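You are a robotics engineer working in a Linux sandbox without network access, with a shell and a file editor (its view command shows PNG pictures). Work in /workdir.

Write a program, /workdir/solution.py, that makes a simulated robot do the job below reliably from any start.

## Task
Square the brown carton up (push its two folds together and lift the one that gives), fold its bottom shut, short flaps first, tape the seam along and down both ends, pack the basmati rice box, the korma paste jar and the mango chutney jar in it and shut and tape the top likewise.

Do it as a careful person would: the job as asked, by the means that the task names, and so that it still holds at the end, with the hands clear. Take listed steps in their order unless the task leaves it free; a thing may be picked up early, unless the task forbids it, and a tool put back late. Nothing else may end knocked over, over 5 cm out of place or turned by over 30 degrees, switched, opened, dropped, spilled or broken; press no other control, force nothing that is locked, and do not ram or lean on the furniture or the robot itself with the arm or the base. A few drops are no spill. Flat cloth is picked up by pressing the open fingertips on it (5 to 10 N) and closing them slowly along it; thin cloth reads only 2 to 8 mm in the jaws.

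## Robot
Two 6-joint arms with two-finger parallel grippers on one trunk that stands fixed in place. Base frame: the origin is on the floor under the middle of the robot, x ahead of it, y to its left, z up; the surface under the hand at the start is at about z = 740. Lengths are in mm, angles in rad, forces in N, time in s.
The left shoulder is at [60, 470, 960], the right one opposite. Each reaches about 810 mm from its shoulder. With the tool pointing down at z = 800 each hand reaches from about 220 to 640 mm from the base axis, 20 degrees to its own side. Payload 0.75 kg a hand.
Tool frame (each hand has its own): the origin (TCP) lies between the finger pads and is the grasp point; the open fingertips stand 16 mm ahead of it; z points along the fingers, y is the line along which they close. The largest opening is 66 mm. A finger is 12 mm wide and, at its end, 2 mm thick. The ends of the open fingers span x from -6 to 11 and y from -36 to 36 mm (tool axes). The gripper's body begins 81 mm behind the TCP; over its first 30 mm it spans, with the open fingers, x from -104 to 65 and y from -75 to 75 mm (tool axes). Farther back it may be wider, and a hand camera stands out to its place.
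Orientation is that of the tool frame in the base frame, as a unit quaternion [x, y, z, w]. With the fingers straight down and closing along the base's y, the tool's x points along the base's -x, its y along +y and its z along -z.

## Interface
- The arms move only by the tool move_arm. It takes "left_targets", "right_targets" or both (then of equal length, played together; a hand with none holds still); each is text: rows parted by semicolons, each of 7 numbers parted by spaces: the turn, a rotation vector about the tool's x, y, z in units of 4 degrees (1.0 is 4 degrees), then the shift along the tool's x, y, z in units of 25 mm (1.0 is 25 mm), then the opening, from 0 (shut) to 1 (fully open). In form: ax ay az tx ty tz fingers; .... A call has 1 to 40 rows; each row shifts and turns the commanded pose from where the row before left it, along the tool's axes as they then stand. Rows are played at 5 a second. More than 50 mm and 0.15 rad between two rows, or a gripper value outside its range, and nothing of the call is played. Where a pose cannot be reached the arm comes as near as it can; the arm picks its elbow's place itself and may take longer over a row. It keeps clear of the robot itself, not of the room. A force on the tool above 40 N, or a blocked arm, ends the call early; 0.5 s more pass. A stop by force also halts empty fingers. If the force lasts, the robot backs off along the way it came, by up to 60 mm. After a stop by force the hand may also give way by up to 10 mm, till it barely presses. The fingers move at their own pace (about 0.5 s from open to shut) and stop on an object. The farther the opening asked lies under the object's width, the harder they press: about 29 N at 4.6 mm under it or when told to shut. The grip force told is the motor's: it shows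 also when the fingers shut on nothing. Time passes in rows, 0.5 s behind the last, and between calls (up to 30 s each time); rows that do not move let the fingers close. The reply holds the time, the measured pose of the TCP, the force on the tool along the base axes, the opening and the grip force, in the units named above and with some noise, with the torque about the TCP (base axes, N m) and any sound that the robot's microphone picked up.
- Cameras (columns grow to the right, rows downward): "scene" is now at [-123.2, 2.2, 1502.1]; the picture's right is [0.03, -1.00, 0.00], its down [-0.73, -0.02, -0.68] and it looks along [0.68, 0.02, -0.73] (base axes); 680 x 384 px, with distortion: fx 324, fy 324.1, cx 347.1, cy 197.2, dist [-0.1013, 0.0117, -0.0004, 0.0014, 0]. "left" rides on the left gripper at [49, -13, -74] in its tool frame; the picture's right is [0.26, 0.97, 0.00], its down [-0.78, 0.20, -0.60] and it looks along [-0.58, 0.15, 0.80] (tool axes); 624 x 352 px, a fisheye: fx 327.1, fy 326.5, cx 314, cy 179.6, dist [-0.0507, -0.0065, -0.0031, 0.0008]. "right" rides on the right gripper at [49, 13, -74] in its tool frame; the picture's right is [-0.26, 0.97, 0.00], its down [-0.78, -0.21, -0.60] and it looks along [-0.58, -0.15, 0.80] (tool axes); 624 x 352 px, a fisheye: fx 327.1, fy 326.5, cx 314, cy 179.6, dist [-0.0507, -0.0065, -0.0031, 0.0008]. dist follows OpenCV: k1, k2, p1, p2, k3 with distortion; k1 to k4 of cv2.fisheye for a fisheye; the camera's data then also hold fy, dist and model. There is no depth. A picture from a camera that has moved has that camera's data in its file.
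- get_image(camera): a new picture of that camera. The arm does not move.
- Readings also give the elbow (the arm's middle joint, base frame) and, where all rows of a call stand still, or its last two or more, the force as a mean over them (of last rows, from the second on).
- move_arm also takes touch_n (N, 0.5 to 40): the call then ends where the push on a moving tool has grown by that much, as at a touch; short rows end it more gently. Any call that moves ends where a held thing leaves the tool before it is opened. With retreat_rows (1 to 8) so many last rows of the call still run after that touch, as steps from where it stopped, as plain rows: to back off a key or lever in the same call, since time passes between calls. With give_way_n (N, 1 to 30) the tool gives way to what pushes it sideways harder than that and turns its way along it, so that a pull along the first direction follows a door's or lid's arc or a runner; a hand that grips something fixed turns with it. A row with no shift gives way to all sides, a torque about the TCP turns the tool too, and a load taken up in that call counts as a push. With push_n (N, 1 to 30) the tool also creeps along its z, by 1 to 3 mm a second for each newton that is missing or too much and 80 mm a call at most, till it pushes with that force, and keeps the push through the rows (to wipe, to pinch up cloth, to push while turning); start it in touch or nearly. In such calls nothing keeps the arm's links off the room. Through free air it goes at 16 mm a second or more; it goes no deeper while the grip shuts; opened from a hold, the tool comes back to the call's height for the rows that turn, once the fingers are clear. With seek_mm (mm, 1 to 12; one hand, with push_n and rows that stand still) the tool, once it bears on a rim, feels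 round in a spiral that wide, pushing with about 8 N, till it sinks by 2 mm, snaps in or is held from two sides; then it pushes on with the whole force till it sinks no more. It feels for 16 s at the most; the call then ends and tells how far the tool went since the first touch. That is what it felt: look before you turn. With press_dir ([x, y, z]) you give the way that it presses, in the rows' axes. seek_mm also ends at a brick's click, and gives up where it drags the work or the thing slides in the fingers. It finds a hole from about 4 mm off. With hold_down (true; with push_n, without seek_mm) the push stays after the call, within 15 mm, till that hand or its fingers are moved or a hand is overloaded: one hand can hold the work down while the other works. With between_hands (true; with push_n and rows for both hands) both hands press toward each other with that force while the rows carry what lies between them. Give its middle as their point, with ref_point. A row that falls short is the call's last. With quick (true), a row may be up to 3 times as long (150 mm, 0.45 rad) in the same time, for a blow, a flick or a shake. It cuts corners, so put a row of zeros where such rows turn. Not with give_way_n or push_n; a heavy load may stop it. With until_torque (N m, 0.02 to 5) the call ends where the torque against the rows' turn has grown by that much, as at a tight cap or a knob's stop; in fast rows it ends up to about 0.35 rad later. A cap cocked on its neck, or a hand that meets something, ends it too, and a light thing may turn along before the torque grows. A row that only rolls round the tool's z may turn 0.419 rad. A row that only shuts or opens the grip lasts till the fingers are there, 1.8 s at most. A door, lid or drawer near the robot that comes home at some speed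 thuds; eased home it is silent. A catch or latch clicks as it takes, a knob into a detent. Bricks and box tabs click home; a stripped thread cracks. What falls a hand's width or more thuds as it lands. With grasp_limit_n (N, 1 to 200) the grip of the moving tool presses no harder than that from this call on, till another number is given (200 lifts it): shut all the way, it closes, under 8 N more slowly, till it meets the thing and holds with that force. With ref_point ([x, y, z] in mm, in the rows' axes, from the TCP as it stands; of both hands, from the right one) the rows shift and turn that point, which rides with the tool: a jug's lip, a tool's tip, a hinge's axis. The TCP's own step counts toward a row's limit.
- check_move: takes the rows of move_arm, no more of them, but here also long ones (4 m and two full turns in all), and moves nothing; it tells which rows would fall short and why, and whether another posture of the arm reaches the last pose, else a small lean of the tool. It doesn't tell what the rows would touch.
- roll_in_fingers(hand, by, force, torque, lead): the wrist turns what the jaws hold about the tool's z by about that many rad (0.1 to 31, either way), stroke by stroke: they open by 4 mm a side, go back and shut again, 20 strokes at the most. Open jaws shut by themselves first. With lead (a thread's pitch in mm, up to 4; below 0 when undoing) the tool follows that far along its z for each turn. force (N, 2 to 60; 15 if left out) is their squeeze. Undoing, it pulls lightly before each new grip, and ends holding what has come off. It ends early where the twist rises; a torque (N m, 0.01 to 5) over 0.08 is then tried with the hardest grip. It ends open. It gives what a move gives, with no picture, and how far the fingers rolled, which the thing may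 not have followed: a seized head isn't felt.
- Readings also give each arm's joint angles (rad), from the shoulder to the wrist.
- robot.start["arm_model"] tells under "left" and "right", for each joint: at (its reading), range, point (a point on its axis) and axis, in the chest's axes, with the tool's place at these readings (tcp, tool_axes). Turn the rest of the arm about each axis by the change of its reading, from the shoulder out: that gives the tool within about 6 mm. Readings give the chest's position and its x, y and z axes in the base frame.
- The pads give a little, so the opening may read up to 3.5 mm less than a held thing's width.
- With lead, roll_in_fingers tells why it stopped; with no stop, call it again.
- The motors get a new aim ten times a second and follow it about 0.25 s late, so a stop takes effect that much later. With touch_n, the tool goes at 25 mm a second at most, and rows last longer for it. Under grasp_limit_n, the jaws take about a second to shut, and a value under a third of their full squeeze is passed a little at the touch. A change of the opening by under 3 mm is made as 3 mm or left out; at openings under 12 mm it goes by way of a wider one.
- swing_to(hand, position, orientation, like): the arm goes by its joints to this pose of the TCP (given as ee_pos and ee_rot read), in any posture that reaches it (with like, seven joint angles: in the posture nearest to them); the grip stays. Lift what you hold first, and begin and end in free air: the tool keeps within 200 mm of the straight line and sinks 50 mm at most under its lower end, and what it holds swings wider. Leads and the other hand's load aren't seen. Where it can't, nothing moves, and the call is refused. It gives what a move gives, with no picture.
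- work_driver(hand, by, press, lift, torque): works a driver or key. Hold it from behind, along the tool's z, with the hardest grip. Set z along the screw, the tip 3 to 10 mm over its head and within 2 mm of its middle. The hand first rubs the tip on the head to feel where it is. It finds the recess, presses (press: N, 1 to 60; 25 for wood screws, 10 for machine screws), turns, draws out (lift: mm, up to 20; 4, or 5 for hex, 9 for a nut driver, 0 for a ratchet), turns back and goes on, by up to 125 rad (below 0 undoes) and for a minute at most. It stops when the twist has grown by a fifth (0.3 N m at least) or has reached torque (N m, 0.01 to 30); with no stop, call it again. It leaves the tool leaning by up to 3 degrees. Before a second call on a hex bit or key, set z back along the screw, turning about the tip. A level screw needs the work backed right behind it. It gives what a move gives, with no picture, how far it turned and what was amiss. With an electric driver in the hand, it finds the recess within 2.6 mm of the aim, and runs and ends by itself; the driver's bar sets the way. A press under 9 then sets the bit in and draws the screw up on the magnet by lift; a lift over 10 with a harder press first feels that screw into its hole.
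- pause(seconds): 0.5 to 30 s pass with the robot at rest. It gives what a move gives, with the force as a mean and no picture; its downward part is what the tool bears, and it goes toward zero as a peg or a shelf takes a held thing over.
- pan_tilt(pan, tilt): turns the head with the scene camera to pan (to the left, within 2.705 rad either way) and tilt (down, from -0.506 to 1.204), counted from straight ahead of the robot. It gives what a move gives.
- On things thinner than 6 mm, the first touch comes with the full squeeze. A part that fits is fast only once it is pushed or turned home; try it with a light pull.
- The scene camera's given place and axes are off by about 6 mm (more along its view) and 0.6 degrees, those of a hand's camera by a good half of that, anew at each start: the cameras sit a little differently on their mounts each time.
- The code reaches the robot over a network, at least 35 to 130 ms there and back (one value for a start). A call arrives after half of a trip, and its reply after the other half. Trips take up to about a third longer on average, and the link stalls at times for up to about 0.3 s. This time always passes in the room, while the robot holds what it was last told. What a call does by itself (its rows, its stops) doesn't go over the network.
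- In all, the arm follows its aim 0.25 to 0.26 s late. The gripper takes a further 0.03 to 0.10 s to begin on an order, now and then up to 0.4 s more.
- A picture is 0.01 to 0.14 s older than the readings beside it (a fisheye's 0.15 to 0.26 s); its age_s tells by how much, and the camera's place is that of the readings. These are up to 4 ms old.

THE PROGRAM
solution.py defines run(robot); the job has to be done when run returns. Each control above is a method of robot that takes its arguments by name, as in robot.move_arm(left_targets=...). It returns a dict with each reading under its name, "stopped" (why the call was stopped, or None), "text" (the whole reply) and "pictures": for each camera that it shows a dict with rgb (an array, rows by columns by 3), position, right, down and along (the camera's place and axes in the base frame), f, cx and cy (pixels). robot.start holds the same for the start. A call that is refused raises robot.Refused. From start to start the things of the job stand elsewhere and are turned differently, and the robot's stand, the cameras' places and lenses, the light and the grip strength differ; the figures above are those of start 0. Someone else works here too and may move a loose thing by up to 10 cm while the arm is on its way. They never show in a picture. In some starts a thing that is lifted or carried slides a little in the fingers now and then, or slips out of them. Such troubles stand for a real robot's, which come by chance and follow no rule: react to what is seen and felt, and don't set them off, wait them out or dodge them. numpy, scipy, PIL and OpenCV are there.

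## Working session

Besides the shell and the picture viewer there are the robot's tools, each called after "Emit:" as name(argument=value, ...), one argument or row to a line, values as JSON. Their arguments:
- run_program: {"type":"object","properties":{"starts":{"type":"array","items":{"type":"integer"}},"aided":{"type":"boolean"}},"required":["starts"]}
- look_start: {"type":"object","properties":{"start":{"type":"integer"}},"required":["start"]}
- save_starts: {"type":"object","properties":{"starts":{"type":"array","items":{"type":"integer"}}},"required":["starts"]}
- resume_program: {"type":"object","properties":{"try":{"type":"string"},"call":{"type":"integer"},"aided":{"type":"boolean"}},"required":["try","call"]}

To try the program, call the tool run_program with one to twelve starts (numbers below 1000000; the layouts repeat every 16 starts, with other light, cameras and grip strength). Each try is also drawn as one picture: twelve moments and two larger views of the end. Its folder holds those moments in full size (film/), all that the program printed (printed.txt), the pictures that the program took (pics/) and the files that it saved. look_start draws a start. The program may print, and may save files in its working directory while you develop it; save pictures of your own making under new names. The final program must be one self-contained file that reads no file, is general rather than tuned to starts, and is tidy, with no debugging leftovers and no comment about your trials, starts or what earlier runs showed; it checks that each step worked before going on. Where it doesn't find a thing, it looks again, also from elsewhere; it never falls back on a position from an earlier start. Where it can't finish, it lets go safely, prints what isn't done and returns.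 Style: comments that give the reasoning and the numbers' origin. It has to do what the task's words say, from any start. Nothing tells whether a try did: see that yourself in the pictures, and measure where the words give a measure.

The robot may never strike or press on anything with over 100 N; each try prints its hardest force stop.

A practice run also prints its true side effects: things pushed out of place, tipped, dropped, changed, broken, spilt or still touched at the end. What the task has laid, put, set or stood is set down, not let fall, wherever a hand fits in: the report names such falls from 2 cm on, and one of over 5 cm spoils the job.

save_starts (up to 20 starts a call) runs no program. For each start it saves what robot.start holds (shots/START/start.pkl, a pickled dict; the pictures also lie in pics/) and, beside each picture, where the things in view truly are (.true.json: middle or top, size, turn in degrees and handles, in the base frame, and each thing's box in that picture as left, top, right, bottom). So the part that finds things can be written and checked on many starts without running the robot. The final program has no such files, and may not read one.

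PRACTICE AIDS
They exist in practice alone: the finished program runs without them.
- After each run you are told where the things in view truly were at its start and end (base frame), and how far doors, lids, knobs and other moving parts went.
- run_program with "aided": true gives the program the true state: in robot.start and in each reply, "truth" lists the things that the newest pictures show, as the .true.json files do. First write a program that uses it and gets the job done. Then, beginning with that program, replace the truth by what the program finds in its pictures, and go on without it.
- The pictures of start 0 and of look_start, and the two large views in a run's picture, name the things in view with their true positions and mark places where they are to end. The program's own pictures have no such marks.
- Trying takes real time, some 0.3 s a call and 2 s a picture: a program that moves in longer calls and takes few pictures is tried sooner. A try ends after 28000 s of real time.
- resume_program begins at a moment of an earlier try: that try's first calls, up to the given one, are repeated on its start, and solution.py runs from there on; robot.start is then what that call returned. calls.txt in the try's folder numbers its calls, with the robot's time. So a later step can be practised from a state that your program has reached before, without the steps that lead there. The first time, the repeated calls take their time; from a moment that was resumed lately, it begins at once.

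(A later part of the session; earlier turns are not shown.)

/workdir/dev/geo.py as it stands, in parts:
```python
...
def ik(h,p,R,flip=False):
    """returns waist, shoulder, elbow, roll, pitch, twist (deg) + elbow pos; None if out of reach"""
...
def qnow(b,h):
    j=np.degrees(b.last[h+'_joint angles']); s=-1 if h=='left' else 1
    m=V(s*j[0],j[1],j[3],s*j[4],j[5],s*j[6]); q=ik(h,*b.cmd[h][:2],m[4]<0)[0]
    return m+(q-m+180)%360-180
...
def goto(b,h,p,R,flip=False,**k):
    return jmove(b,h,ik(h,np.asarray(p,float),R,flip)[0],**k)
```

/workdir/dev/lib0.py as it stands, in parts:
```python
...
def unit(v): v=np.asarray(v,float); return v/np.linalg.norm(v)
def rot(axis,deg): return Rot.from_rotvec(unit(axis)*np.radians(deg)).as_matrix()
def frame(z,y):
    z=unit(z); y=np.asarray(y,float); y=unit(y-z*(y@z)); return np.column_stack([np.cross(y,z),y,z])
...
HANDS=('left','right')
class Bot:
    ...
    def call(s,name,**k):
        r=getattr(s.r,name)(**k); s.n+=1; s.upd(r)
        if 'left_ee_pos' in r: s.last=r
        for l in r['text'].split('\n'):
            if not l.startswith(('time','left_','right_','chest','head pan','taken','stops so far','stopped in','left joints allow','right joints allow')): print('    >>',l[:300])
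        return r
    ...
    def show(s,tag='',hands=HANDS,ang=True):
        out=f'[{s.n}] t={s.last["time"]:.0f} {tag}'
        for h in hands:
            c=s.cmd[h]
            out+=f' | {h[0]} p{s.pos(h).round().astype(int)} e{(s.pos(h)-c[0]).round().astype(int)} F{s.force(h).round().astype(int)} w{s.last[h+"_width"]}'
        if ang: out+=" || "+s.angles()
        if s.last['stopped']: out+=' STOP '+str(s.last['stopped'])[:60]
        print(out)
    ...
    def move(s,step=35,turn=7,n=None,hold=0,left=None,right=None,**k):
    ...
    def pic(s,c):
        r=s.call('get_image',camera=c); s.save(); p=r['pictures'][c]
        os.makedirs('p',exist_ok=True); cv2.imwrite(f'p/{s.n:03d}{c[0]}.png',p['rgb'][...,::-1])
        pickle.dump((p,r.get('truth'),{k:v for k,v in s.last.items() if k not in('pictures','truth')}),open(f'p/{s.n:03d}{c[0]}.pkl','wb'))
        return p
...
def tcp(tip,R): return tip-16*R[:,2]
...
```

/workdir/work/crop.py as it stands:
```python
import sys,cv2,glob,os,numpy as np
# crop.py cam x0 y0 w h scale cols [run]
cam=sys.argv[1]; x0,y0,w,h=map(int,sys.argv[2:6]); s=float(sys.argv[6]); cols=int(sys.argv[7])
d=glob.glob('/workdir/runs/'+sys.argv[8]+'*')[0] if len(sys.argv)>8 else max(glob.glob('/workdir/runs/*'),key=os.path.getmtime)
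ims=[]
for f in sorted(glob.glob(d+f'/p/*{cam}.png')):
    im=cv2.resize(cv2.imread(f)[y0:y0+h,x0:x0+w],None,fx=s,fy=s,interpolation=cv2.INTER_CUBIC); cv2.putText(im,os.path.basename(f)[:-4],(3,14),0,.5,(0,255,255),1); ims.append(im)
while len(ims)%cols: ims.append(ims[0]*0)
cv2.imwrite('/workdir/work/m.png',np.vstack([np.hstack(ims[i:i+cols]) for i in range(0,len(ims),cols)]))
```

Emit:
resume_program(
  try="026_start10",
  call=53,
  aided=true,
)

```text
start 10: the program ran to its end; ended at 90 s after 15 calls; force stops 0; side effects: kit carton left bottom is still touched; kit carton right bottom is still touched; picture: runs/027_start10/film.png
truly, at the start (base frame, mm): brown carton middle [445.0, -55.0, 742.0], turned -90.0 degrees; basmati rice box middle [572.0, 280.0, 773.0], turned 40.0 degrees; brown carton inside top [400.0, -55.0, 818.0], turned -90.0 degrees; korma paste jar middle [610.0, 165.0, 773.0], turned 123.0 degrees; mango chutney jar middle [447.0, 241.0, 773.0], turned -113.0 degrees; brown carton left bottom flap middle [360.0, -20.0, 748.0], turned to 0.0 degrees (shut 90.0, open 0.0); brown carton front bottom flap middle [356.0, -55.0, 742.0], turned to 0.0 degrees (shut 90.0, open 0.0); lid middle [447.0, 241.0, 802.0], turned -113.0 degrees; brown carton left wall middle [445.0, -20.0, 748.0], turned to 2.0 degrees (shut 90.0, open 0.0); brown carton back bottom flap middle [356.0, -205.0, 751.0], turned to 0.0 degrees (shut 90.0, open 0.0); brown carton back wall middle [445.0, -205.0, 751.0], turned to 178.0 degrees (shut 90.0, open 0.0); brown carton left top flap middle [530.0, -20.0, 748.0], turned to 0.0 degrees (shut 90.0, open 0.0); brown carton front top flap middle [534.0, -55.0, 742.0], turned to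 0.0 degrees (shut 90.0, open 0.0); gold star middle [445.0, 395.0, 777.0], turned -90.0 degrees; brown carton back top flap middle [534.0, -205.0, 751.0], turned to 0.0 degrees (shut 90.0, open 0.0); wooden bead middle [380.0, 456.0, 752.0], turned 90.0 degrees
truly, at the end (base frame, mm): brown carton middle [276.0, -61.0, 867.0], turned -89.0 degrees; basmati rice box middle [572.0, 280.0, 773.0], turned 40.0 degrees; brown carton inside top [353.0, -60.0, 911.0], turned -89.0 degrees; korma paste jar middle [610.0, 165.0, 773.0], turned 123.0 degrees; mango chutney jar middle [447.0, 241.0, 773.0], turned -113.0 degrees; brown carton right bottom flap middle [346.0, -137.0, 951.0], turned to 3.0 degrees (shut 90.0, open 0.0); brown carton left bottom flap middle [343.0, 85.0, 952.0], turned to 0.3 degrees (shut 90.0, open 0.0); brown carton front bottom flap middle [276.0, -61.0, 955.0], turned to 0.0 degrees (shut 90.0, open 0.0); brown carton back bottom flap middle [413.0, 8.0, 955.0], turned to 0.7 degrees (shut 90.0, open 0.0); brown carton right wall middle [347.0, -138.0, 866.0], turned to 116.7 degrees (shut 90.0, open 0.0); brown carton left wall middle [343.0, 85.0, 867.0], turned to 116.7 degrees (shut 90.0, open 0.0); brown carton back wall middle [413.0, 8.0, 867.0], turned to 63.3 degrees (shut 90.0, open 0.0); brown carton left top flap middle [342.0, 86.0, 782.0], turned to -1.5 degrees (shut 90.0, open 0.0); brown carton front top flap middle [277.0, -61.0, 778.0], turned to 1.4 degrees (shut 90.0, open 0.0); brown carton back top flap middle [412.0, 8.0, 778.0], turned to 1.0 degrees (shut 90.0, open 0.0); lid middle [447.0, 241.0, 802.0], turned -113.0 degrees
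truly, parts that move: brown carton left bottom flap turns from 90 (shut) to 0 (open) degrees: 0 at the start, -1.6 to 0.3 on the way, 0.3 at the end; brown carton front bottom flap turns from 90 (shut) to 0 (open) degrees: 0 at the start, 0 to 0 on the way, 0 at the end; brown carton left wall turns from 90 (shut) to 0 (open) degrees: 2 at the start, 2 to 116.7 on the way, 116.7 at the end; brown carton back bottom flap turns from 90 (shut) to 0 (open) degrees: 0 at the start, -2.3 to 1.6 on the way, 0.7 at the end; brown carton back wall turns from 90 (shut) to 0 (open) degrees: 178 at the start, 63.3 to 178 on the way, 63.3 at the end; brown carton left top flap turns from 90 (shut) to 0 (open) degrees: 0 at the start, -1.5 to 0 on the way, -1.5 at the end; brown carton front top flap turns from 90 (shut) to 0 (open) degrees: 0 at the start, 0 to 4.3 on the way, 1.4 at the end; brown carton back top flap turns from 90 (shut) to 0 (open) degrees: 0 at the start, -0.7 to 1.7 on the way, 1 at the end
```

```bash
cd /workdir; ./last 3 0.9;  python3 work/crop.py s 230 60 330 290 1.2 3
```

```text
runs/027_start10/
right [ 382. -185.  975.] (array([ 41.5,  14. ,  80.2,   0. ,  85.8, -72.7]), array([ 157.9, -383.3, 1236.5])) (array([ 41.5,  15.1,  86.3,   0. ,  78.6, 147.3]), array([ 161.8, -379.9, 1234. ]))
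[56] t=69  | l p[400 201 994] e[ 0  1 -6] F[ 2 -1 -4] w65.5 | r p[ 379 -189 1018] e[-3 -4 -2] F[-6 -5 -2] w39.2 || bbf=1 ltf=-1 lw=26 rtf=1 rw=26
[58] t=73  | l p[400 201 994] e[ 0  1 -6] F[ 2 -1 -4] w65.5 | r p[ 381 -187  979] e[-1 -2  4] F[4 3 6] w2.5 || bbf=1 ltf=-1 lw=27 rtf=1 rw=27
left [348.  87. 979.] (array([-53.1,  24.6,  63.3,   0. ,  92.1,  10.1]), array([ 167.8,  326.6, 1207.8])) (array([ -53.1,   24.9,   70.5,    0. ,   84.6, -129.9]), array([ 168.5,  325.7, 1206.9]))
[62] t=79  | l p[ 347   89 1027] e[-1  2  3] F[-4  6 -2] w39.6 | r p[ 342 -137  978] e[ 0 -7  3] F[-6 -9  1] w2.5 || bbf=1 ftf=3 ltf=-2 lw=27 rbf=1 rtf=1 rw=27
[64] t=82  | l p[348  89 985] e[0 2 6] F[-4  5  1] w2.5 | r p[ 342 -137  978] e[ 0 -7  4] F[-6 -9  1] w2.5 || bbf=1 ftf=3 lbf=-2 ltf=-2 lw=26 rtf=1 rw=26
[66] t=85 a60 | l p[348  89 982] e[0 2 3] F[ 1 -2  4] w2.2 | r p[ 343 -137  979] e[ 1 -7  4] F[-2 -5  4] w2.5 || bbf=1 btf=1 ftf=4 ltf=-2 lw=58 rbf=1 rtf=1 rw=58
   M [0.32, 0.15, 0.01] [-0.01, -0.1, -0.35]
[67] t=87 a90 | l p[344  87 982] e[-4  0  3] F[-8  8  0] w2.2 | r p[ 344 -137  979] e[ 2 -7  4] F[-4 -9  1] w2.5 || bbf=1 btf=2 ftf=1 ltf=-2 lw=86 rbf=2 rtf=1 rw=86
   M [-0.29, -0.36, -0.07] [0.16, -0.3, -0.37]
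[68] t=90 a120 | l p[344  86 982] e[-4 -1  3] F[-3  2  0] w2.2 | r p[ 344 -136  979] e[ 2 -6  4] F[3 2 6] w2.5 || bbf=1 btf=1 ftf=1 ltf=-2 lw=117 rbf=3 rtf=1 rw=117
   M [0.02, -0.09, 0.01] [-0.16, -0.02, -0.31]
Traceback (most recent call last):
  File "solution.py", line 203, in run
    try: _run(robot)
         ~~~~^^^^^^^
  File "solution.py", line 196, in run
    b.move(**{h:(None,rot(Z,a-th)@C[h][1]) for h in HANDS},turn=4,hold=1); b.show(f'a{a}'); print('   M',b.last['left_moment'],b.last['right_moment'])
    ~~~~~~^^^^^^^^^^^^^^^^^^^^^^^^^^^^^^^^^^^^^^^^^^^^^^^^^^^^^^^^^^^^^^^
  File "solution.py", line 81, in move
    return s.play(plans,**k)
           ~~~~~~^^^^^^^^^^^
  File "solution.py", line 54, in play
    if bad and check: raise RuntimeError(f'{h} path: {bad}')
                      ^^^^^^^^^^^^^^^^^^^^^^^^^^^^^^^^^^^^^^
RuntimeError: right path: row 4 joints [  50.3   17.3   83.     0.    79.7 -173.2]
```

View /workdir/work/m.png

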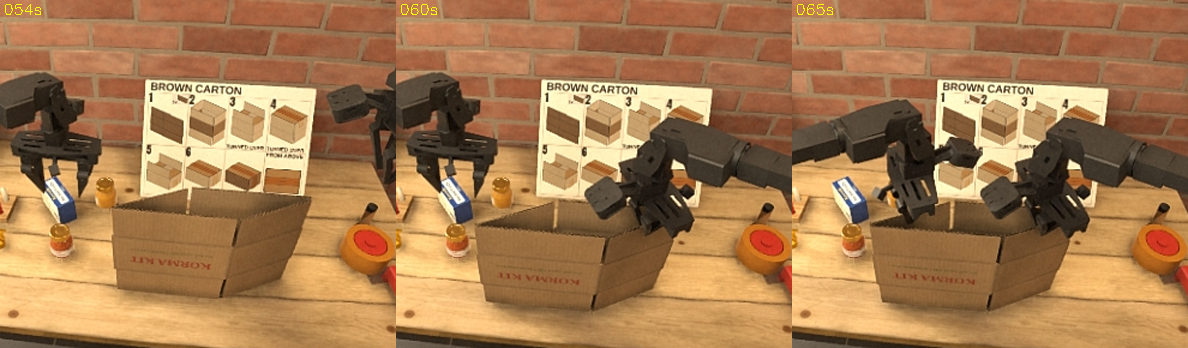

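```bash
cd /workdir; cat > dev/e.py <<'E'
def run(robot):
    b=Bot(robot); T=b.T; b.pic('scene')
    C=b.mem['C']; th=b.mem['th']
    def shear(a): b.move(**{h:(None,rot(Z,a-th)@C[h][1]) for h in HANDS},turn=4,hold=1); b.show(f'a{a}')
    shear(133); shear(90)
    b.move(**{h:(None,None,1) for h in HANDS},hold=4); b.show(); b.move(**{h:(b.cmd[h][0]+45*Z,) for h in HANDS},step=10,hold=3);  b.pic('scene'); b.show()
    b.call('pause',seconds=5); b.pic('scene'); b.show()
    # flap test: right hand holds its flap, left hand folds its own inwards by the pinch
    P={}
    for h in HANDS:
        f=T[h+' bottom flap']; a=unit(np.array(f['axis'])*[1,1,0]); G=np.array(f['pivot'])+62*Z; R=frame(-Z,np.cross(Z,a))
        if R[:,1]@b.cmd[h][1][:,1]<0: R=R@rot(Z,180)
        P[h]=(G,R)
    b.move(**{h:(P[h][0]+45*Z,P[h][1],.8) for h in HANDS},hold=1)
    b.move(**{h:(P[h][0],) for h in HANDS},step=10,hold=1); b.move(**{h:(None,None,0) for h in HANDS},hold=4); b.show(); b.pic('scene')
    th=T['left wall']['now']; C={h:list(b.cmd[h]) for h in HANDS}; b.mem['C']=C; b.mem['th']=th
    shear(92); b.pic('scene')
E
./mk dev/e.py 027 68
```

```text
(no output)
```

Emit:
resume_program(
  try="027_start10",
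  call=68,
  aided=true,
)

```text
start 10: the program ran to its end; ended at 111 s after 14 calls; force stops 0; side effects: kit carton left bottom is still touched; kit carton right bottom is still touched; picture: runs/028_start10/film.png
truly, at the start (base frame, mm): brown carton middle [445.0, -55.0, 742.0], turned -90.0 degrees; basmati rice box middle [572.0, 280.0, 773.0], turned 40.0 degrees; brown carton inside top [400.0, -55.0, 818.0], turned -90.0 degrees; korma paste jar middle [610.0, 165.0, 773.0], turned 123.0 degrees; mango chutney jar middle [447.0, 241.0, 773.0], turned -113.0 degrees; brown carton left bottom flap middle [360.0, -20.0, 748.0], turned to 0.0 degrees (shut 90.0, open 0.0); brown carton front bottom flap middle [356.0, -55.0, 742.0], turned to 0.0 degrees (shut 90.0, open 0.0); lid middle [447.0, 241.0, 802.0], turned -113.0 degrees; brown carton left wall middle [445.0, -20.0, 748.0], turned to 2.0 degrees (shut 90.0, open 0.0); brown carton back bottom flap middle [356.0, -205.0, 751.0], turned to 0.0 degrees (shut 90.0, open 0.0); brown carton back wall middle [445.0, -205.0, 751.0], turned to 178.0 degrees (shut 90.0, open 0.0); brown carton left top flap middle [530.0, -20.0, 748.0], turned to 0.0 degrees (shut 90.0, open 0.0); brown carton front top flap middle [534.0, -55.0, 742.0], turned to 0.0 degrees (shut 90.0, open 0.0); gold star middle [445.0, 395.0, 777.0], turned -90.0 degrees; brown carton back top flap middle [534.0, -205.0, 751.0], turned to 0.0 degrees (shut 90.0, open 0.0); wooden bead middle [380.0, 456.0, 752.0], turned 90.0 degrees
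truly, at the end (base frame, mm): brown carton middle [268.0, -30.0, 867.0], turned -89.0 degrees; basmati rice box middle [572.0, 280.0, 773.0], turned 40.0 degrees; brown carton inside top [344.0, -28.0, 911.0], turned -89.0 degrees; korma paste jar middle [610.0, 165.0, 773.0], turned 123.0 degrees; mango chutney jar middle [447.0, 241.0, 773.0], turned -113.0 degrees; brown carton left bottom flap middle [342.0, 86.0, 951.0], turned to 0.0 degrees (shut 90.0, open 0.0); brown carton right bottom flap middle [347.0, -137.0, 951.0], turned to 1.3 degrees (shut 90.0, open 0.0); brown carton left wall middle [342.0, 86.0, 866.0], turned to 91.4 degrees (shut 90.0, open 0.0); brown carton right wall middle [347.0, -138.0, 866.0], turned to 91.4 degrees (shut 90.0, open 0.0); brown carton front bottom flap middle [268.0, -30.0, 955.0], turned to -0.1 degrees (shut 90.0, open 0.0); brown carton back bottom flap middle [421.0, -22.0, 955.0], turned to 0.7 degrees (shut 90.0, open 0.0); brown carton back wall middle [421.0, -22.0, 866.0], turned to 88.6 degrees (shut 90.0, open 0.0); brown carton left top flap middle [342.0, 87.0, 782.0], turned to -1.4 degrees (shut 90.0, open 0.0); brown carton right top flap middle [347.0, -137.0, 782.0], turned to 1.0 degrees (shut 90.0, open 0.0); brown carton front top flap middle [268.0, -30.0, 778.0], turned to 1.2 degrees (shut 90.0, open 0.0); brown carton back top flap middle [421.0, -22.0, 778.0], turned to 0.2 degrees (shut 90.0, open 0.0)
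truly, parts that move: brown carton left bottom flap turns from 90 (shut) to 0 (open) degrees: 0 at the start, -1.6 to 0.8 on the way, 0 at the end; brown carton front bottom flap turns from 90 (shut) to 0 (open) degrees: 0 at the start, -0.1 to 0 on the way, -0.1 at the end; brown carton left wall turns from 90 (shut) to 0 (open) degrees: 2 at the start, 2 to 128.8 on the way, 91.4 at the end; brown carton back bottom flap turns from 90 (shut) to 0 (open) degrees: 0 at the start, 0 to 1.2 on the way, 0.7 at the end; brown carton back wall turns from 90 (shut) to 0 (open) degrees: 178 at the start, 51.2 to 178 on the way, 88.6 at the end; brown carton left top flap turns from 90 (shut) to 0 (open) degrees: 0 at the start, -1.5 to 0 on the way, -1.4 at the end; brown carton front top flap turns from 90 (shut) to 0 (open) degrees: 0 at the start, 0 to 4.3 on the way, 1.2 at the end; brown carton back top flap turns from 90 (shut) to 0 (open) degrees: 0 at the start, -0.4 to 1.7 on the way, 0.2 at the end
```

```bash
cd /workdir; ./last 3 0.9;  python3 work/crop.py s 230 60 330 290 1.2 3
```

```text
runs/028_start10/
[70] t=92 a133 | l p[343  87 982] e[-5  0  3] F[-7  5  0] w2.2 | r p[ 344 -135  979] e[ 2 -5  4] F[5 6 8] w2.5 || bbf=1 lbf=1 ltf=-2 lw=129 rbf=3 rtf=1 rw=129
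[71] t=95 a90 | l p[347  88 982] e[-1  1  3] F[0 0 1] w2.5 | r p[ 342 -135  979] e[ 0 -5  4] F[ 0 -1  6] w2.5 || bbf=1 ftf=1 ltf=-2 lw=92 rbf=3 rtf=1 rw=92
[72] t=97  | l p[347  88 982] e[-1  1  3] F[1 0 2] w65.9 | r p[ 340 -133  977] e[-2 -3  2] F[3 3 4] w65.9 || bbf=1 ftf=1 ltf=-2 lw=86 rbf=1 rtf=1 rw=86
[74] t=99  | l p[ 348   89 1024] e[0 2 0] F[-6  8 -5] w65.9 | r p[ 338 -133 1012] e[-4 -3 -8] F[-1 -2 -5] w65.9 || bbf=1 ftf=1 ltf=-2 lw=86 rbf=1 rtf=1 rw=86
[76] t=104  | l p[ 348   89 1024] e[0 2 0] F[-7  9 -5] w65.9 | r p[ 338 -133 1012] e[-4 -3 -8] F[ 0 -1 -4] w65.9 || bbf=1 ftf=1 ltf=-2 lw=86 rbf=1 rtf=1 rw=86
[79] t=109  | l p[341  87 972] e[-1  0 -2] F[  7 -11   3] w2.5 | r p[ 341 -138  978] e[-5 -1  2] F[1 2 2] w2.9 || bbf=1 ftf=1 ltf=-1 lw=84 rbf=1 rtf=1 rw=84
[81] t=110 a92 | l p[340  87 973] e[-2  0 -2] F[-1 -1  0] w2.5 | r p[ 342 -138  977] e[-4  0  2] F[2 3 3] w2.9 || bbf=1 ftf=1 ltf=-1 lw=91 rbf=1 rtf=1 rw=91
```

View /workdir/work/m.png

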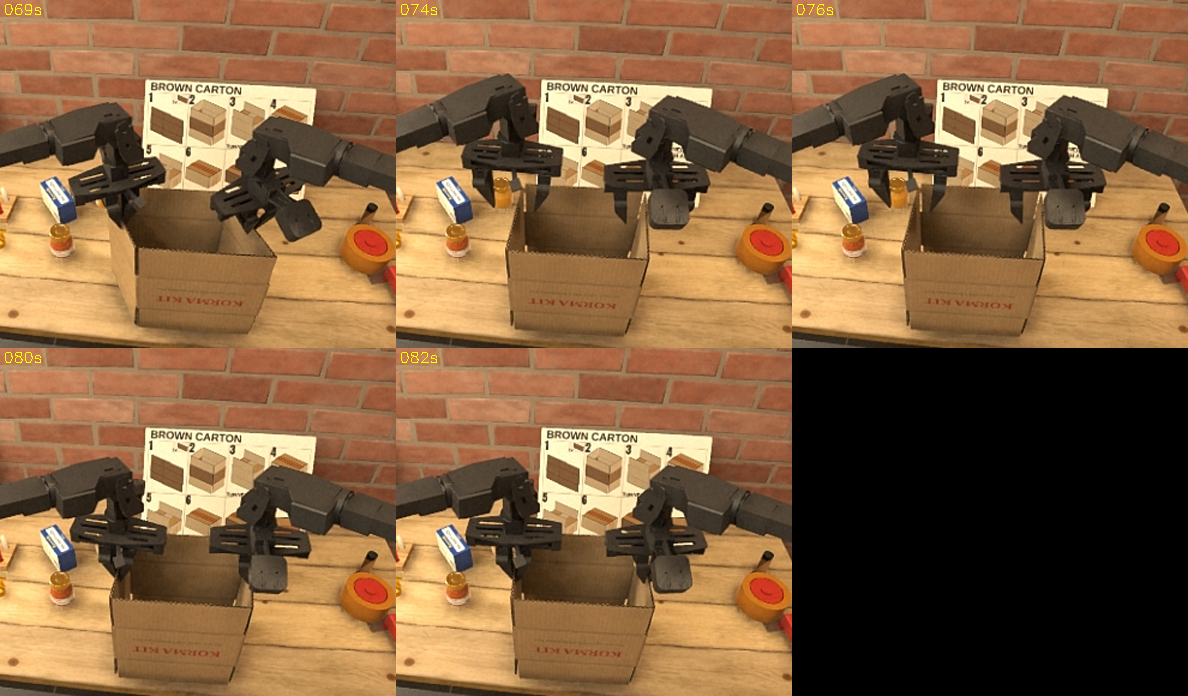

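```bash
cd /workdir; cat >> dev/geo.py <<'E'
def cframe(T):
    l=np.array(T['left wall']['centre']); r=np.array(T['right wall']['centre']); u=unit((l-r)*[1,1,0]); return (l+r)/2*[1,1,0],u,np.cross(u,Z)
def sd(a): return np.sin(np.radians(a))
def cd(a): return np.cos(np.radians(a))
E
cat > dev/e.py <<'E'
def run(robot):
    b=Bot(robot); T=b.T; b.pic('scene'); c,u,w=cframe(T); print(c,u,w,T['left bottom flap']['pivot'],T['front bottom flap']['pivot'])
    b.move(**{h:(None,None,.5) for h in HANDS},hold=2); b.move(**{h:(b.cmd[h][0]+45*Z,) for h in HANDS})
    def pose(h,a,out=0,up=0,r=58):
        o=u*(1 if h=='left' else -1); R=frame(-Z*cd(25)-o*sd(25),b.cmd[h][1][:,1]*[0,1,0])
        R=frame(R[:,2],u*np.sign(u@b.cmd[h][1][:,1]))
        return (tcp(c+o*(110-r*sd(a)+5*cd(a)+out)+Z*(912+r*cd(a)+5*sd(a)+up),R),R,0)
    b.move(**{h:pose(h,0,25,40) for h in HANDS}); b.move(**{h:pose(h,0,25) for h in HANDS},hold=1); b.show(); b.pic('scene')
    for top in (90,):
        for a in (15,30,45,60,75,90,105,120,135):
            b.move(**{h:pose(h,a) for h in HANDS},step=8); b.show(a)
            if a in(45,90,135): b.pic('scene')
        b.move(**{h:pose(h,90,0,70) for h in HANDS},step=10,hold=2); b.pic('scene'); b.show()
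        b.call('pause',seconds=10); b.pic('scene'); b.show()
E
./mk dev/e.py 028 82
```

```text
(no output)
```

Emit:
resume_program(
  try="028_start10",
  call=82,
  aided=true,
)

```text
start 10: the program ran to its end; ended at 140 s after 22 calls; force stops 0; side effects: none; picture: runs/029_start10/film.png
truly, at the start (base frame, mm): brown carton middle [445.0, -55.0, 742.0], turned -90.0 degrees; basmati rice box middle [572.0, 280.0, 773.0], turned 40.0 degrees; brown carton inside top [400.0, -55.0, 818.0], turned -90.0 degrees; korma paste jar middle [610.0, 165.0, 773.0], turned 123.0 degrees; mango chutney jar middle [447.0, 241.0, 773.0], turned -113.0 degrees; brown carton left bottom flap middle [360.0, -20.0, 748.0], turned to 0.0 degrees (shut 90.0, open 0.0); brown carton front bottom flap middle [356.0, -55.0, 742.0], turned to 0.0 degrees (shut 90.0, open 0.0); lid middle [447.0, 241.0, 802.0], turned -113.0 degrees; brown carton left wall middle [445.0, -20.0, 748.0], turned to 2.0 degrees (shut 90.0, open 0.0); brown carton back bottom flap middle [356.0, -205.0, 751.0], turned to 0.0 degrees (shut 90.0, open 0.0); brown carton back wall middle [445.0, -205.0, 751.0], turned to 178.0 degrees (shut 90.0, open 0.0); brown carton left top flap middle [530.0, -20.0, 748.0], turned to 0.0 degrees (shut 90.0, open 0.0); brown carton front top flap middle [534.0, -55.0, 742.0], turned to 0.0 degrees (shut 90.0, open 0.0); gold star middle [445.0, 395.0, 777.0], turned -90.0 degrees; brown carton back top flap middle [534.0, -205.0, 751.0], turned to 0.0 degrees (shut 90.0, open 0.0); wooden bead middle [380.0, 456.0, 752.0], turned 90.0 degrees
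truly, at the end (base frame, mm): brown carton middle [264.0, -26.0, 866.0], turned -86.0 degrees; basmati rice box middle [572.0, 280.0, 773.0], turned 40.0 degrees; brown carton inside top [340.0, -21.0, 911.0], turned -86.0 degrees; korma paste jar middle [610.0, 165.0, 773.0], turned 123.0 degrees; mango chutney jar middle [447.0, 241.0, 773.0], turned -113.0 degrees; brown carton right bottom flap middle [348.0, -101.0, 927.0], turned to 69.0 degrees (shut 90.0, open 0.0); brown carton left bottom flap middle [333.0, 53.0, 930.0], turned to 63.4 degrees (shut 90.0, open 0.0); brown carton back bottom flap middle [418.0, -23.0, 955.0], turned to -1.7 degrees (shut 90.0, open 0.0); brown carton front bottom flap middle [263.0, -27.0, 955.0], turned to -1.4 degrees (shut 90.0, open 0.0); brown carton right wall middle [349.0, -136.0, 866.0], turned to 86.8 degrees (shut 90.0, open 0.0); brown carton left wall middle [333.0, 87.0, 866.0], turned to 86.8 degrees (shut 90.0, open 0.0); brown carton back wall middle [417.0, -23.0, 866.0], turned to 93.2 degrees (shut 90.0, open 0.0); brown carton right top flap middle [349.0, -136.0, 782.0], turned to 1.0 degrees (shut 90.0, open 0.0); brown carton left top flap middle [332.0, 88.0, 782.0], turned to -1.4 degrees (shut 90.0, open 0.0); brown carton front top flap middle [265.0, -26.0, 778.0], turned to 1.3 degrees (shut 90.0, open 0.0); brown carton back top flap middle [417.0, -23.0, 778.0], turned to -0.0 degrees (shut 90.0, open 0.0)
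truly, parts that move: brown carton left bottom flap turns from 90 (shut) to 0 (open) degrees: 0 at the start, 0 to 121.8 on the way, 63.4 at the end; brown carton front bottom flap turns from 90 (shut) to 0 (open) degrees: 0 at the start, -6.2 to 0 on the way, -1.4 at the end; brown carton left wall turns from 90 (shut) to 0 (open) degrees: 2 at the start, 2 to 128.8 on the way, 86.8 at the end; brown carton back bottom flap turns from 90 (shut) to 0 (open) degrees: 0 at the start, -6.8 to 0.7 on the way, -1.7 at the end; brown carton back wall turns from 90 (shut) to 0 (open) degrees: 178 at the start, 51.2 to 178 on the way, 93.2 at the end; brown carton left top flap turns from 90 (shut) to 0 (open) degrees: 0 at the start, -1.5 to 0 on the way, -1.4 at the end; brown carton front top flap turns from 90 (shut) to 0 (open) degrees: 0 at the start, -1.2 to 3.3 on the way, 1.3 at the end; brown carton back top flap turns from 90 (shut) to 0 (open) degrees: 0 at the start, -0.6 to 2.9 on the way, -0 at the end
```

```bash
cd /workdir; ./last 3 0.9;  python3 work/crop.py s 230 60 330 290 1.2 4
```

```text
runs/029_start10/
[344.5 -26.    0. ] [-0.  1.  0.] [ 1.  0. -0.] [342.0, 86.0, 913.0] [268.0, -30.0, 917.0]
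[87] t=116  | l p[339 123 991] e[-2  2  6] F[ 1 -1  3] w0.0 | r p[ 343 -176  989] e[-5 -3  4] F[1 0 4] w0.0 || bbf=1 ltf=-1 lw=86 rbf=2 rtf=1 rw=86
[89] t=117 15 | l p[344  87 985] e[2 6 2] F[-8 10  0] w0.0 | r p[ 345 -143  982] e[ -2 -10  -2] F[-7 -9  0] w0.0 || bbf=1 ftf=1 lbf=8 ltf=-1 lw=81 rbf=6 rtf=1 rw=81
[90] t=118 30 | l p[346  76 983] e[ 3 10  4] F[-7 12 -1] w0.0 | r p[ 348 -131  980] e[  2 -13   0] F[ -6 -11   2] w0.0 || btf=2 fbf=-1 lbf=19 ltf=-1 lw=80 rbf=18 rtf=1 rw=80
[91] t=119 45 | l p[346  63 976] e[ 3 10  5] F[-5 12  3] w0.0 | r p[ 349 -119  974] e[  3 -14   3] F[ -5 -11   3] w0.0 || bbf=-3 btf=3 fbf=-4 lbf=34 ltf=-1 lw=80 rbf=33 rtf=1 rw=80
[93] t=120 60 | l p[346  51 967] e[4 8 7] F[-6 11  4] w0.0 | r p[ 350 -109  964] e[  4 -14   4] F[ -6 -11   7] w0.0 || bbf=-7 btf=3 fbf=-6 lbf=48 ltf=-1 lw=82 rbf=50 rtf=1 rw=82
[94] t=121 75 | l p[351  46 955] e[7 9 9] F[-1  7  7] w0.0 | r p[348 -99 952] e[  2 -11   6] F[ -7 -11   8] w0.0 || bbf=-6 btf=3 fbf=-5 lbf=63 ltf=-1 lw=85 rbf=66 rtf=1 rw=85
[95] t=122 90 | l p[352  41 942] e[ 9  9 10] F[3 2 6] w0.0 | r p[348 -92 940] e[ 3 -7  8] F[ 0 -3 10] w0.0 || bbf=-2 btf=3 fbf=-1 ftf=-1 lbf=79 ltf=-1 lw=87 rbf=82 rtf=1 rw=87
[97] t=123 105 | l p[350  38 927] e[ 6  5 11] F[2 1 7] w0.0 | r p[347 -90 923] e[ 1 -4  7] F[ 1 -1  8] w0.0 || bbf=-2 btf=1 fbf=-1 lbf=93 ltf=-1 lw=87 rbf=102 rtf=1 rw=87
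[98] t=124 120 | l p[346  40 914] e[ 3  1 12] F[ 3 -2  7] w0.0 | r p[344 -92 909] e[-2 -1  7] F[2 1 8] w0.0 || bbf=-2 btf=-1 fbf=-1 ftf=2 lbf=105 ltf=-1 lw=87 rbf=117 rtf=1 rw=87
[99] t=125 135 | l p[341  46 899] e[-2  0 10] F[ 3 -3  6] w0.0 | r p[342 -98 897] e[-4  0  8] F[2 3 7] w0.0 || bbf=-2 btf=-1 fbf=-1 ftf=3 lbf=122 ltf=-1 lw=87 rbf=132 rtf=1 rw=87
[102] t=129  | l p[342  34 990] e[ -1   1 -11] F[ 2 -1 -6] w0.0 | r p[343 -88 988] e[ -3  -3 -13] F[ 1  1 -6] w0.0 || bbf=-2 fbf=-1 ftf=1 lbf=63 ltf=-1 lw=87 rbf=69 rtf=1 rw=87
[104] t=140  | l p[342  34 990] e[ -1   1 -11] F[ 2 -2 -6] w0.0 | r p[343 -88 988] e[ -3  -3 -13] F[ 2  2 -5] w0.0 || bbf=-2 fbf=-1 ftf=1 lbf=63 ltf=-1 lw=87 rbf=69 rtf=1 rw=87
```

View /workdir/work/m.png

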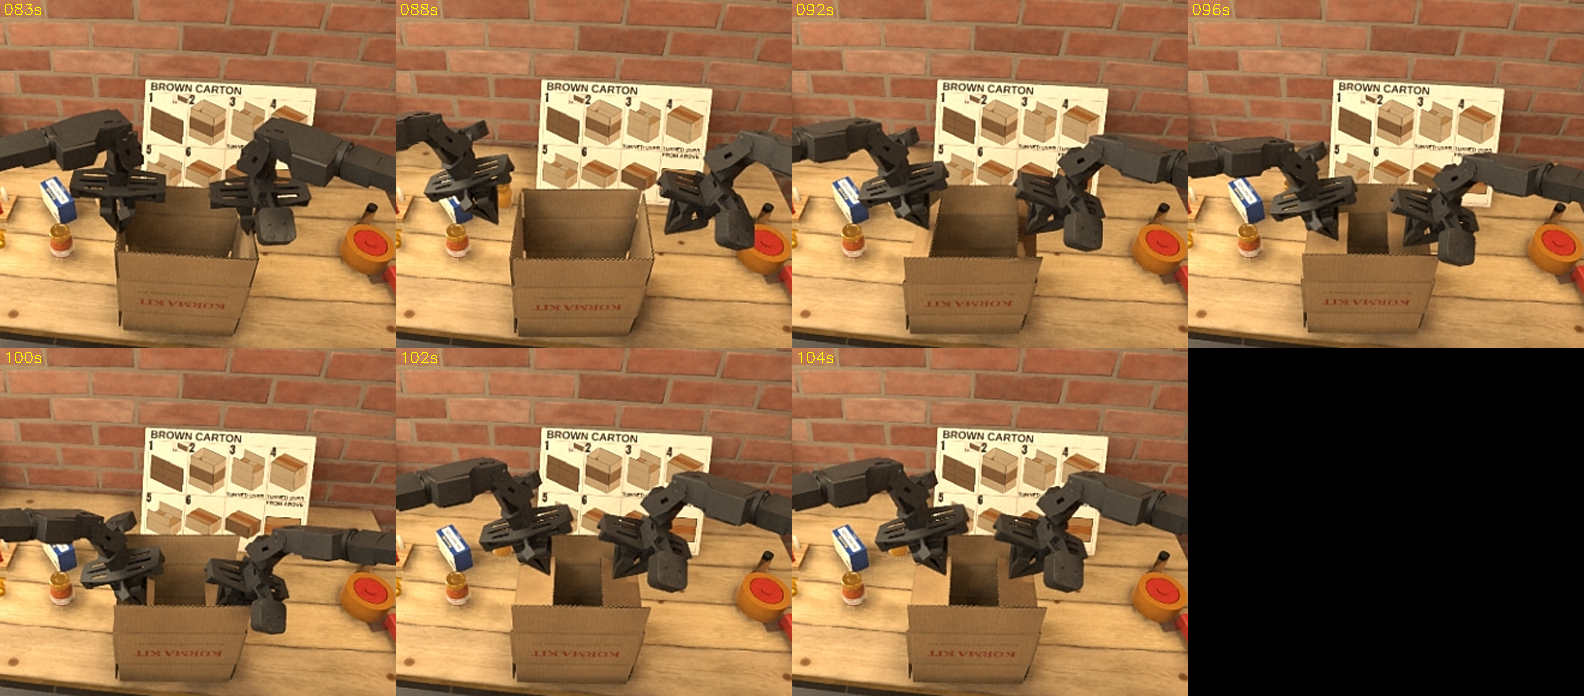

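```bash
cd /workdir; cat > dev/e.py <<'E'
def run(robot):
    b=Bot(robot); T=b.T; b.pic('scene'); c,u,w=cframe(T)
    def pose(h,a,out=0,up=0,r=58):
        o=u*(1 if h=='left' else -1); R=frame(-Z*cd(25)-o*sd(25),u*np.sign(u@b.cmd[h][1][:,1]))
        return (tcp(c+o*(110-r*sd(a)+5*cd(a)+out)+Z*(912+r*cd(a)+5*sd(a)+up),R),R,0)
    for top,wait in ((110,30),(135,30),(160,0)):
        for a in range(75,top+1,5 if top==110 else 15):
            if a==75 or a>top-30: b.move(**{h:pose(h,a) for h in HANDS},step=8)
        b.move(**{h:pose(h,top) for h in HANDS},step=8); b.show(top)
        if wait: b.call('pause',seconds=wait); b.show('held')
        b.move(**{h:pose(h,90) for h in HANDS},step=10); b.show('at90')
        b.move(**{h:pose(h,90,0,60) for h in HANDS},step=10,hold=2); b.show('free')
    b.pic('scene')
E
./mk dev/e.py 029 104
```

```text
(no output)
```

Emit:
resume_program(
  try="029_start10",
  call=104,
  aided=true,
)

```text
start 10: the program ran to its end; ended at 231 s after 26 calls; force stops 0; side effects: none; picture: runs/030_start10/film.png
truly, at the start (base frame, mm): brown carton middle [445.0, -55.0, 742.0], turned -90.0 degrees; basmati rice box middle [572.0, 280.0, 773.0], turned 40.0 degrees; brown carton inside top [400.0, -55.0, 818.0], turned -90.0 degrees; korma paste jar middle [610.0, 165.0, 773.0], turned 123.0 degrees; mango chutney jar middle [447.0, 241.0, 773.0], turned -113.0 degrees; brown carton left bottom flap middle [360.0, -20.0, 748.0], turned to 0.0 degrees (shut 90.0, open 0.0); brown carton front bottom flap middle [356.0, -55.0, 742.0], turned to 0.0 degrees (shut 90.0, open 0.0); lid middle [447.0, 241.0, 802.0], turned -113.0 degrees; brown carton left wall middle [445.0, -20.0, 748.0], turned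 to 2.0 degrees (shut 90.0, open 0.0); brown carton back bottom flap middle [356.0, -205.0, 751.0], turned to 0.0 degrees (shut 90.0, open 0.0); brown carton back wall middle [445.0, -205.0, 751.0], turned to 178.0 degrees (shut 90.0, open 0.0); brown carton left top flap middle [530.0, -20.0, 748.0], turned to 0.0 degrees (shut 90.0, open 0.0); brown carton front top flap middle [534.0, -55.0, 742.0], turned to 0.0 degrees (shut 90.0, open 0.0); gold star middle [445.0, 395.0, 777.0], turned -90.0 degrees; brown carton back top flap middle [534.0, -205.0, 751.0], turned to 0.0 degrees (shut 90.0, open 0.0); wooden bead middle [380.0, 456.0, 752.0], turned 90.0 degrees
truly, at the end (base frame, mm): brown carton middle [261.0, -31.0, 866.0], turned -86.0 degrees; basmati rice box middle [572.0, 280.0, 773.0], turned 40.0 degrees; brown carton inside top [338.0, -26.0, 911.0], turned -86.0 degrees; korma paste jar middle [610.0, 165.0, 773.0], turned 123.0 degrees; mango chutney jar middle [447.0, 241.0, 773.0], turned -113.0 degrees; brown carton right bottom flap middle [344.0, -104.0, 921.0], turned to 78.0 degrees (shut 90.0, open 0.0); brown carton left bottom flap middle [332.0, 45.0, 922.0], turned to 76.5 degrees (shut 90.0, open 0.0); brown carton back bottom flap middle [416.0, -28.0, 955.0], turned to -1.7 degrees (shut 90.0, open 0.0); brown carton front bottom flap middle [261.0, -31.0, 955.0], turned to -0.6 degrees (shut 90.0, open 0.0); brown carton right wall middle [345.0, -141.0, 866.0], turned to 87.2 degrees (shut 90.0, open 0.0); brown carton left wall middle [331.0, 82.0, 866.0], turned to 87.2 degrees (shut 90.0, open 0.0); brown carton back wall middle [415.0, -28.0, 866.0], turned to 92.8 degrees (shut 90.0, open 0.0); brown carton right top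 flap middle [345.0, -140.0, 782.0], turned to 1.0 degrees (shut 90.0, open 0.0); brown carton left top flap middle [331.0, 83.0, 782.0], turned to -1.4 degrees (shut 90.0, open 0.0); brown carton back top flap middle [415.0, -28.0, 778.0], turned to 0.6 degrees (shut 90.0, open 0.0); brown carton front top flap middle [262.0, -31.0, 778.0], turned to 0.4 degrees (shut 90.0, open 0.0)
truly, parts that move: brown carton left bottom flap turns from 90 (shut) to 0 (open) degrees: 0 at the start, 0 to 130.4 on the way, 76.5 at the end; brown carton front bottom flap turns from 90 (shut) to 0 (open) degrees: 0 at the start, -6.2 to 0 on the way, -0.6 at the end; brown carton left wall turns from 90 (shut) to 0 (open) degrees: 2 at the start, 2 to 91.4 on the way, 87.2 at the end; brown carton back bottom flap turns from 90 (shut) to 0 (open) degrees: 0 at the start, -6.8 to 0.7 on the way, -1.7 at the end; brown carton back wall turns from 90 (shut) to 0 (open) degrees: 178 at the start, 88.6 to 178 on the way, 92.8 at the end; brown carton left top flap turns from 90 (shut) to 0 (open) degrees: 0 at the start, -1.4 to 0 on the way, -1.4 at the end; brown carton front top flap turns from 90 (shut) to 0 (open) degrees: 0 at the start, -1.2 to 4.5 on the way, 0.4 at the end; brown carton back top flap turns from 90 (shut) to 0 (open) degrees: 0 at the start, -3.3 to 2.9 on the way, 0.6 at the end
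```

```bash
cd /workdir; ./last 3 0.9
```

```text
runs/030_start10/
[113] t=147 110 | l p[337  37 921] e[ 1  1 10] F[0 0 5] w0.0 | r p[342 -85 917] e[-3  0  6] F[1 1 6] w0.0 || bbf=-2 fbf=-2 ftf=1 lbf=99 ltf=-1 lw=87 rbf=106 rtf=1 rw=87
[114] t=178 held | l p[337  37 921] e[ 1  1 10] F[0 0 5] w0.0 | r p[342 -85 917] e[-3  0  6] F[1 1 6] w0.0 || bbf=-2 fbf=-2 ftf=1 lbf=99 ltf=-1 lw=87 rbf=106 rtf=1 rw=87
[115] t=179 at90 | l p[335  38 926] e[-1  4 -6] F[ 0  1 -4] w0.0 | r p[339 -87 921] e[ -6  -3 -11] F[ 1  2 -6] w0.0 || bbf=-2 fbf=-2 ftf=2 lbf=94 ltf=-1 lw=87 rbf=103 rtf=1 rw=87
[116] t=181 free | l p[334  37 980] e[ -3   3 -12] F[ 2 -2 -6] w0.0 | r p[339 -86 979] e[ -6  -3 -13] F[ 0  1 -6] w0.0 || bbf=-2 fbf=-2 ftf=1 lbf=63 ltf=-1 lw=87 rbf=69 rtf=1 rw=87
[120] t=187 135 | l p[333  44 900] e[-3 -4 11] F[ 2 -4  5] w0.0 | r p[340 -95 897] e[-6  2  8] F[1 2 7] w0.0 || bbf=-2 fbf=-2 ftf=1 lbf=122 ltf=-1 lw=87 rbf=127 rtf=1 rw=87
[121] t=217 held | l p[333  44 900] e[-3 -4 10] F[ 1 -3  5] w0.0 | r p[340 -95 897] e[-6  2  8] F[1 2 6] w0.0 || bbf=-2 fbf=-1 ftf=1 lbf=122 ltf=-1 lw=87 rbf=127 rtf=1 rw=87
[122] t=219 at90 | l p[335  38 924] e[-2  4 -8] F[ 0  1 -5] w0.0 | r p[338 -88 921] e[ -7  -5 -11] F[-1  1 -6] w0.0 || bbf=-2 fbf=-1 ftf=1 lbf=97 ltf=-1 lw=87 rbf=104 rtf=1 rw=87
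[123] t=221 free | l p[335  37 982] e[ -1   3 -10] F[ 1 -2 -5] w0.0 | r p[340 -86 977] e[ -6  -3 -15] F[ 1  1 -7] w0.0 || bbf=-2 fbf=-1 ftf=1 lbf=73 ltf=-1 lw=87 rbf=76 rtf=1 rw=87
[127] t=227 160 | l p[328  49 895] e[ -6 -19  21] F[ 10 -21  12] w0.0 | r p[337 -98 893] e[-11  19  19] F[ 5 16 16] w0.0 || bbf=-2 btf=-3 fbf=-1 ftf=4 lbf=129 ltf=-1 lw=87 rbf=136 rtf=1 rw=87
[128] t=229 at90 | l p[334  38 934] e[-2  4  2] F[-7  8  0] w0.0 | r p[340 -90 923] e[-5 -6 -9] F[-1 -1 -5] w0.0 || bbf=-2 btf=1 fbf=-1 lbf=87 ltf=-1 lw=87 rbf=101 rtf=1 rw=87
[129] t=231 free | l p[335  38 981] e[ -2   4 -11] F[ 1 -2 -6] w0.0 | r p[341 -88 979] e[ -5  -4 -13] F[ 1  1 -6] w0.0 || bbf=-2 btf=1 fbf=-1 lbf=76 ltf=-1 lw=87 rbf=78 rtf=1 rw=87
```

```bash
cd /workdir; cat > dev/e.py <<'E'
def run(robot):
    b=Bot(robot); T=b.T; b.pic('scene'); c,u,w=cframe(T)
    def pose(h,a,out=0,up=0,r=60):
        s=1 if h=='left' else -1; o=-w*s; z=-Z*cd(30)-s*u*sd(30); R=frame(z,w)
        if R[:,0]@(s*u)>0: R=R@rot(Z,180)
        return (tcp(c+s*u*25+o*(75-r*sd(a)+6*cd(a)+out)+Z*(917+r*cd(a)+6*sd(a)+up),R),R,0)
    for h in HANDS: print(h,qnow(b,h),ik(h,*pose(h,0,25,40)[:2]),ik(h,*pose(h,90)[:2]))
    b.move(**{h:(b.cmd[h][0]+u*(50 if h=='left' else -50)+50*Z,) for h in HANDS})
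    for h in HANDS: goto(b,h,*pose(h,0,25,50)[:2])
    b.move(**{h:pose(h,0,25) for h in HANDS},hold=1); b.show(); b.pic('scene')
    for a in (0,10,20,30,40,50,60,75,90,100):
        b.move(**{h:pose(h,a) for h in HANDS},step=8); b.show(a)
        if a in(20,40,60,100): b.pic('scene')
E
./mk dev/e.py 029 104
```

```text
(no output)
```

Emit:
resume_program(
  try="029_start10",
  call=104,
  aided=true,
)

```text
start 10: the program ran to its end; ended at 169 s after 21 calls; force stops 3, the hardest at 40 N; side effects: kit carton back bottom is still touched; kit carton front bottom is still touched; picture: runs/031_start10/film.png
truly, at the start (base frame, mm): brown carton middle [445.0, -55.0, 742.0], turned -90.0 degrees; basmati rice box middle [572.0, 280.0, 773.0], turned 40.0 degrees; brown carton inside top [400.0, -55.0, 818.0], turned -90.0 degrees; korma paste jar middle [610.0, 165.0, 773.0], turned 123.0 degrees; mango chutney jar middle [447.0, 241.0, 773.0], turned -113.0 degrees; brown carton left bottom flap middle [360.0, -20.0, 748.0], turned to 0.0 degrees (shut 90.0, open 0.0); brown carton front bottom flap middle [356.0, -55.0, 742.0], turned to 0.0 degrees (shut 90.0, open 0.0); lid middle [447.0, 241.0, 802.0], turned -113.0 degrees; brown carton left wall middle [445.0, -20.0, 748.0], turned to 2.0 degrees (shut 90.0, open 0.0); brown carton back bottom flap middle [356.0, -205.0, 751.0], turned to 0.0 degrees (shut 90.0, open 0.0); brown carton back wall middle [445.0, -205.0, 751.0], turned to 178.0 degrees (shut 90.0, open 0.0); brown carton left top flap middle [530.0, -20.0, 748.0], turned to 0.0 degrees (shut 90.0, open 0.0); brown carton front top flap middle [534.0, -55.0, 742.0], turned to 0.0 degrees (shut 90.0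, open 0.0); gold star middle [445.0, 395.0, 777.0], turned -90.0 degrees; brown carton back top flap middle [534.0, -205.0, 751.0], turned to 0.0 degrees (shut 90.0, open 0.0); wooden bead middle [380.0, 456.0, 752.0], turned 90.0 degrees
truly, at the end (base frame, mm): brown carton middle [276.0, -39.0, 866.0], turned -105.0 degrees; basmati rice box middle [572.0, 280.0, 773.0], turned 40.0 degrees; brown carton inside top [350.0, -59.0, 911.0], turned -105.0 degrees; korma paste jar middle [610.0, 165.0, 773.0], turned 123.0 degrees; mango chutney jar middle [447.0, 241.0, 773.0], turned -113.0 degrees; brown carton back bottom flap middle [422.0, -77.0, 955.0], turned to 4.1 degrees (shut 90.0, open 0.0); brown carton front bottom flap middle [280.0, -40.0, 955.0], turned to 6.0 degrees (shut 90.0, open 0.0); brown carton back wall middle [425.0, -78.0, 866.0], turned to 89.6 degrees (shut 90.0, open 0.0); brown carton left bottom flap middle [371.0, 16.0, 930.0], turned to 63.4 degrees (shut 90.0, open 0.0); brown carton right bottom flap middle [331.0, -132.0, 927.0], turned to 69.0 degrees (shut 90.0, open 0.0); brown carton right wall middle [322.0, -167.0, 866.0], turned to 90.4 degrees (shut 90.0, open 0.0); brown carton left wall middle [380.0, 49.0, 866.0], turned to 90.4 degrees (shut 90.0, open 0.0); brown carton back top flap middle [424.0, -78.0, 778.0], turned to 1.6 degrees (shut 90.0, open 0.0); brown carton front top flap middle [275.0, -39.0, 778.0], turned to -1.8 degrees (shut 90.0, open 0.0); brown carton right top flap middle [322.0, -166.0, 782.0], turned to 1.0 degrees (shut 90.0, open 0.0); brown carton left top flap middle [380.0, 50.0, 782.0], turned to -1.4 degrees (shut 90.0, open 0.0)
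truly, parts that move: brown carton left bottom flap turns from 90 (shut) to 0 (open) degrees: 0 at the start, 0 to 63.8 on the way, 63.4 at the end; brown carton front bottom flap turns from 90 (shut) to 0 (open) degrees: 0 at the start, -1.4 to 6.8 on the way, 6 at the end; brown carton left wall turns from 90 (shut) to 0 (open) degrees: 2 at the start, 2 to 90.4 on the way, 90.4 at the end; brown carton back bottom flap turns from 90 (shut) to 0 (open) degrees: 0 at the start, -1.7 to 5.7 on the way, 4.1 at the end; brown carton back wall turns from 90 (shut) to 0 (open) degrees: 178 at the start, 89.6 to 178 on the way, 89.6 at the end; brown carton left top flap turns from 90 (shut) to 0 (open) degrees: 0 at the start, -1.4 to 0 on the way, -1.4 at the end; brown carton front top flap turns from 90 (shut) to 0 (open) degrees: 0 at the start, -1.9 to 2 on the way, -1.8 at the end; brown carton back top flap turns from 90 (shut) to 0 (open) degrees: 0 at the start, -0.2 to 5.6 on the way, 1.6 at the end
```

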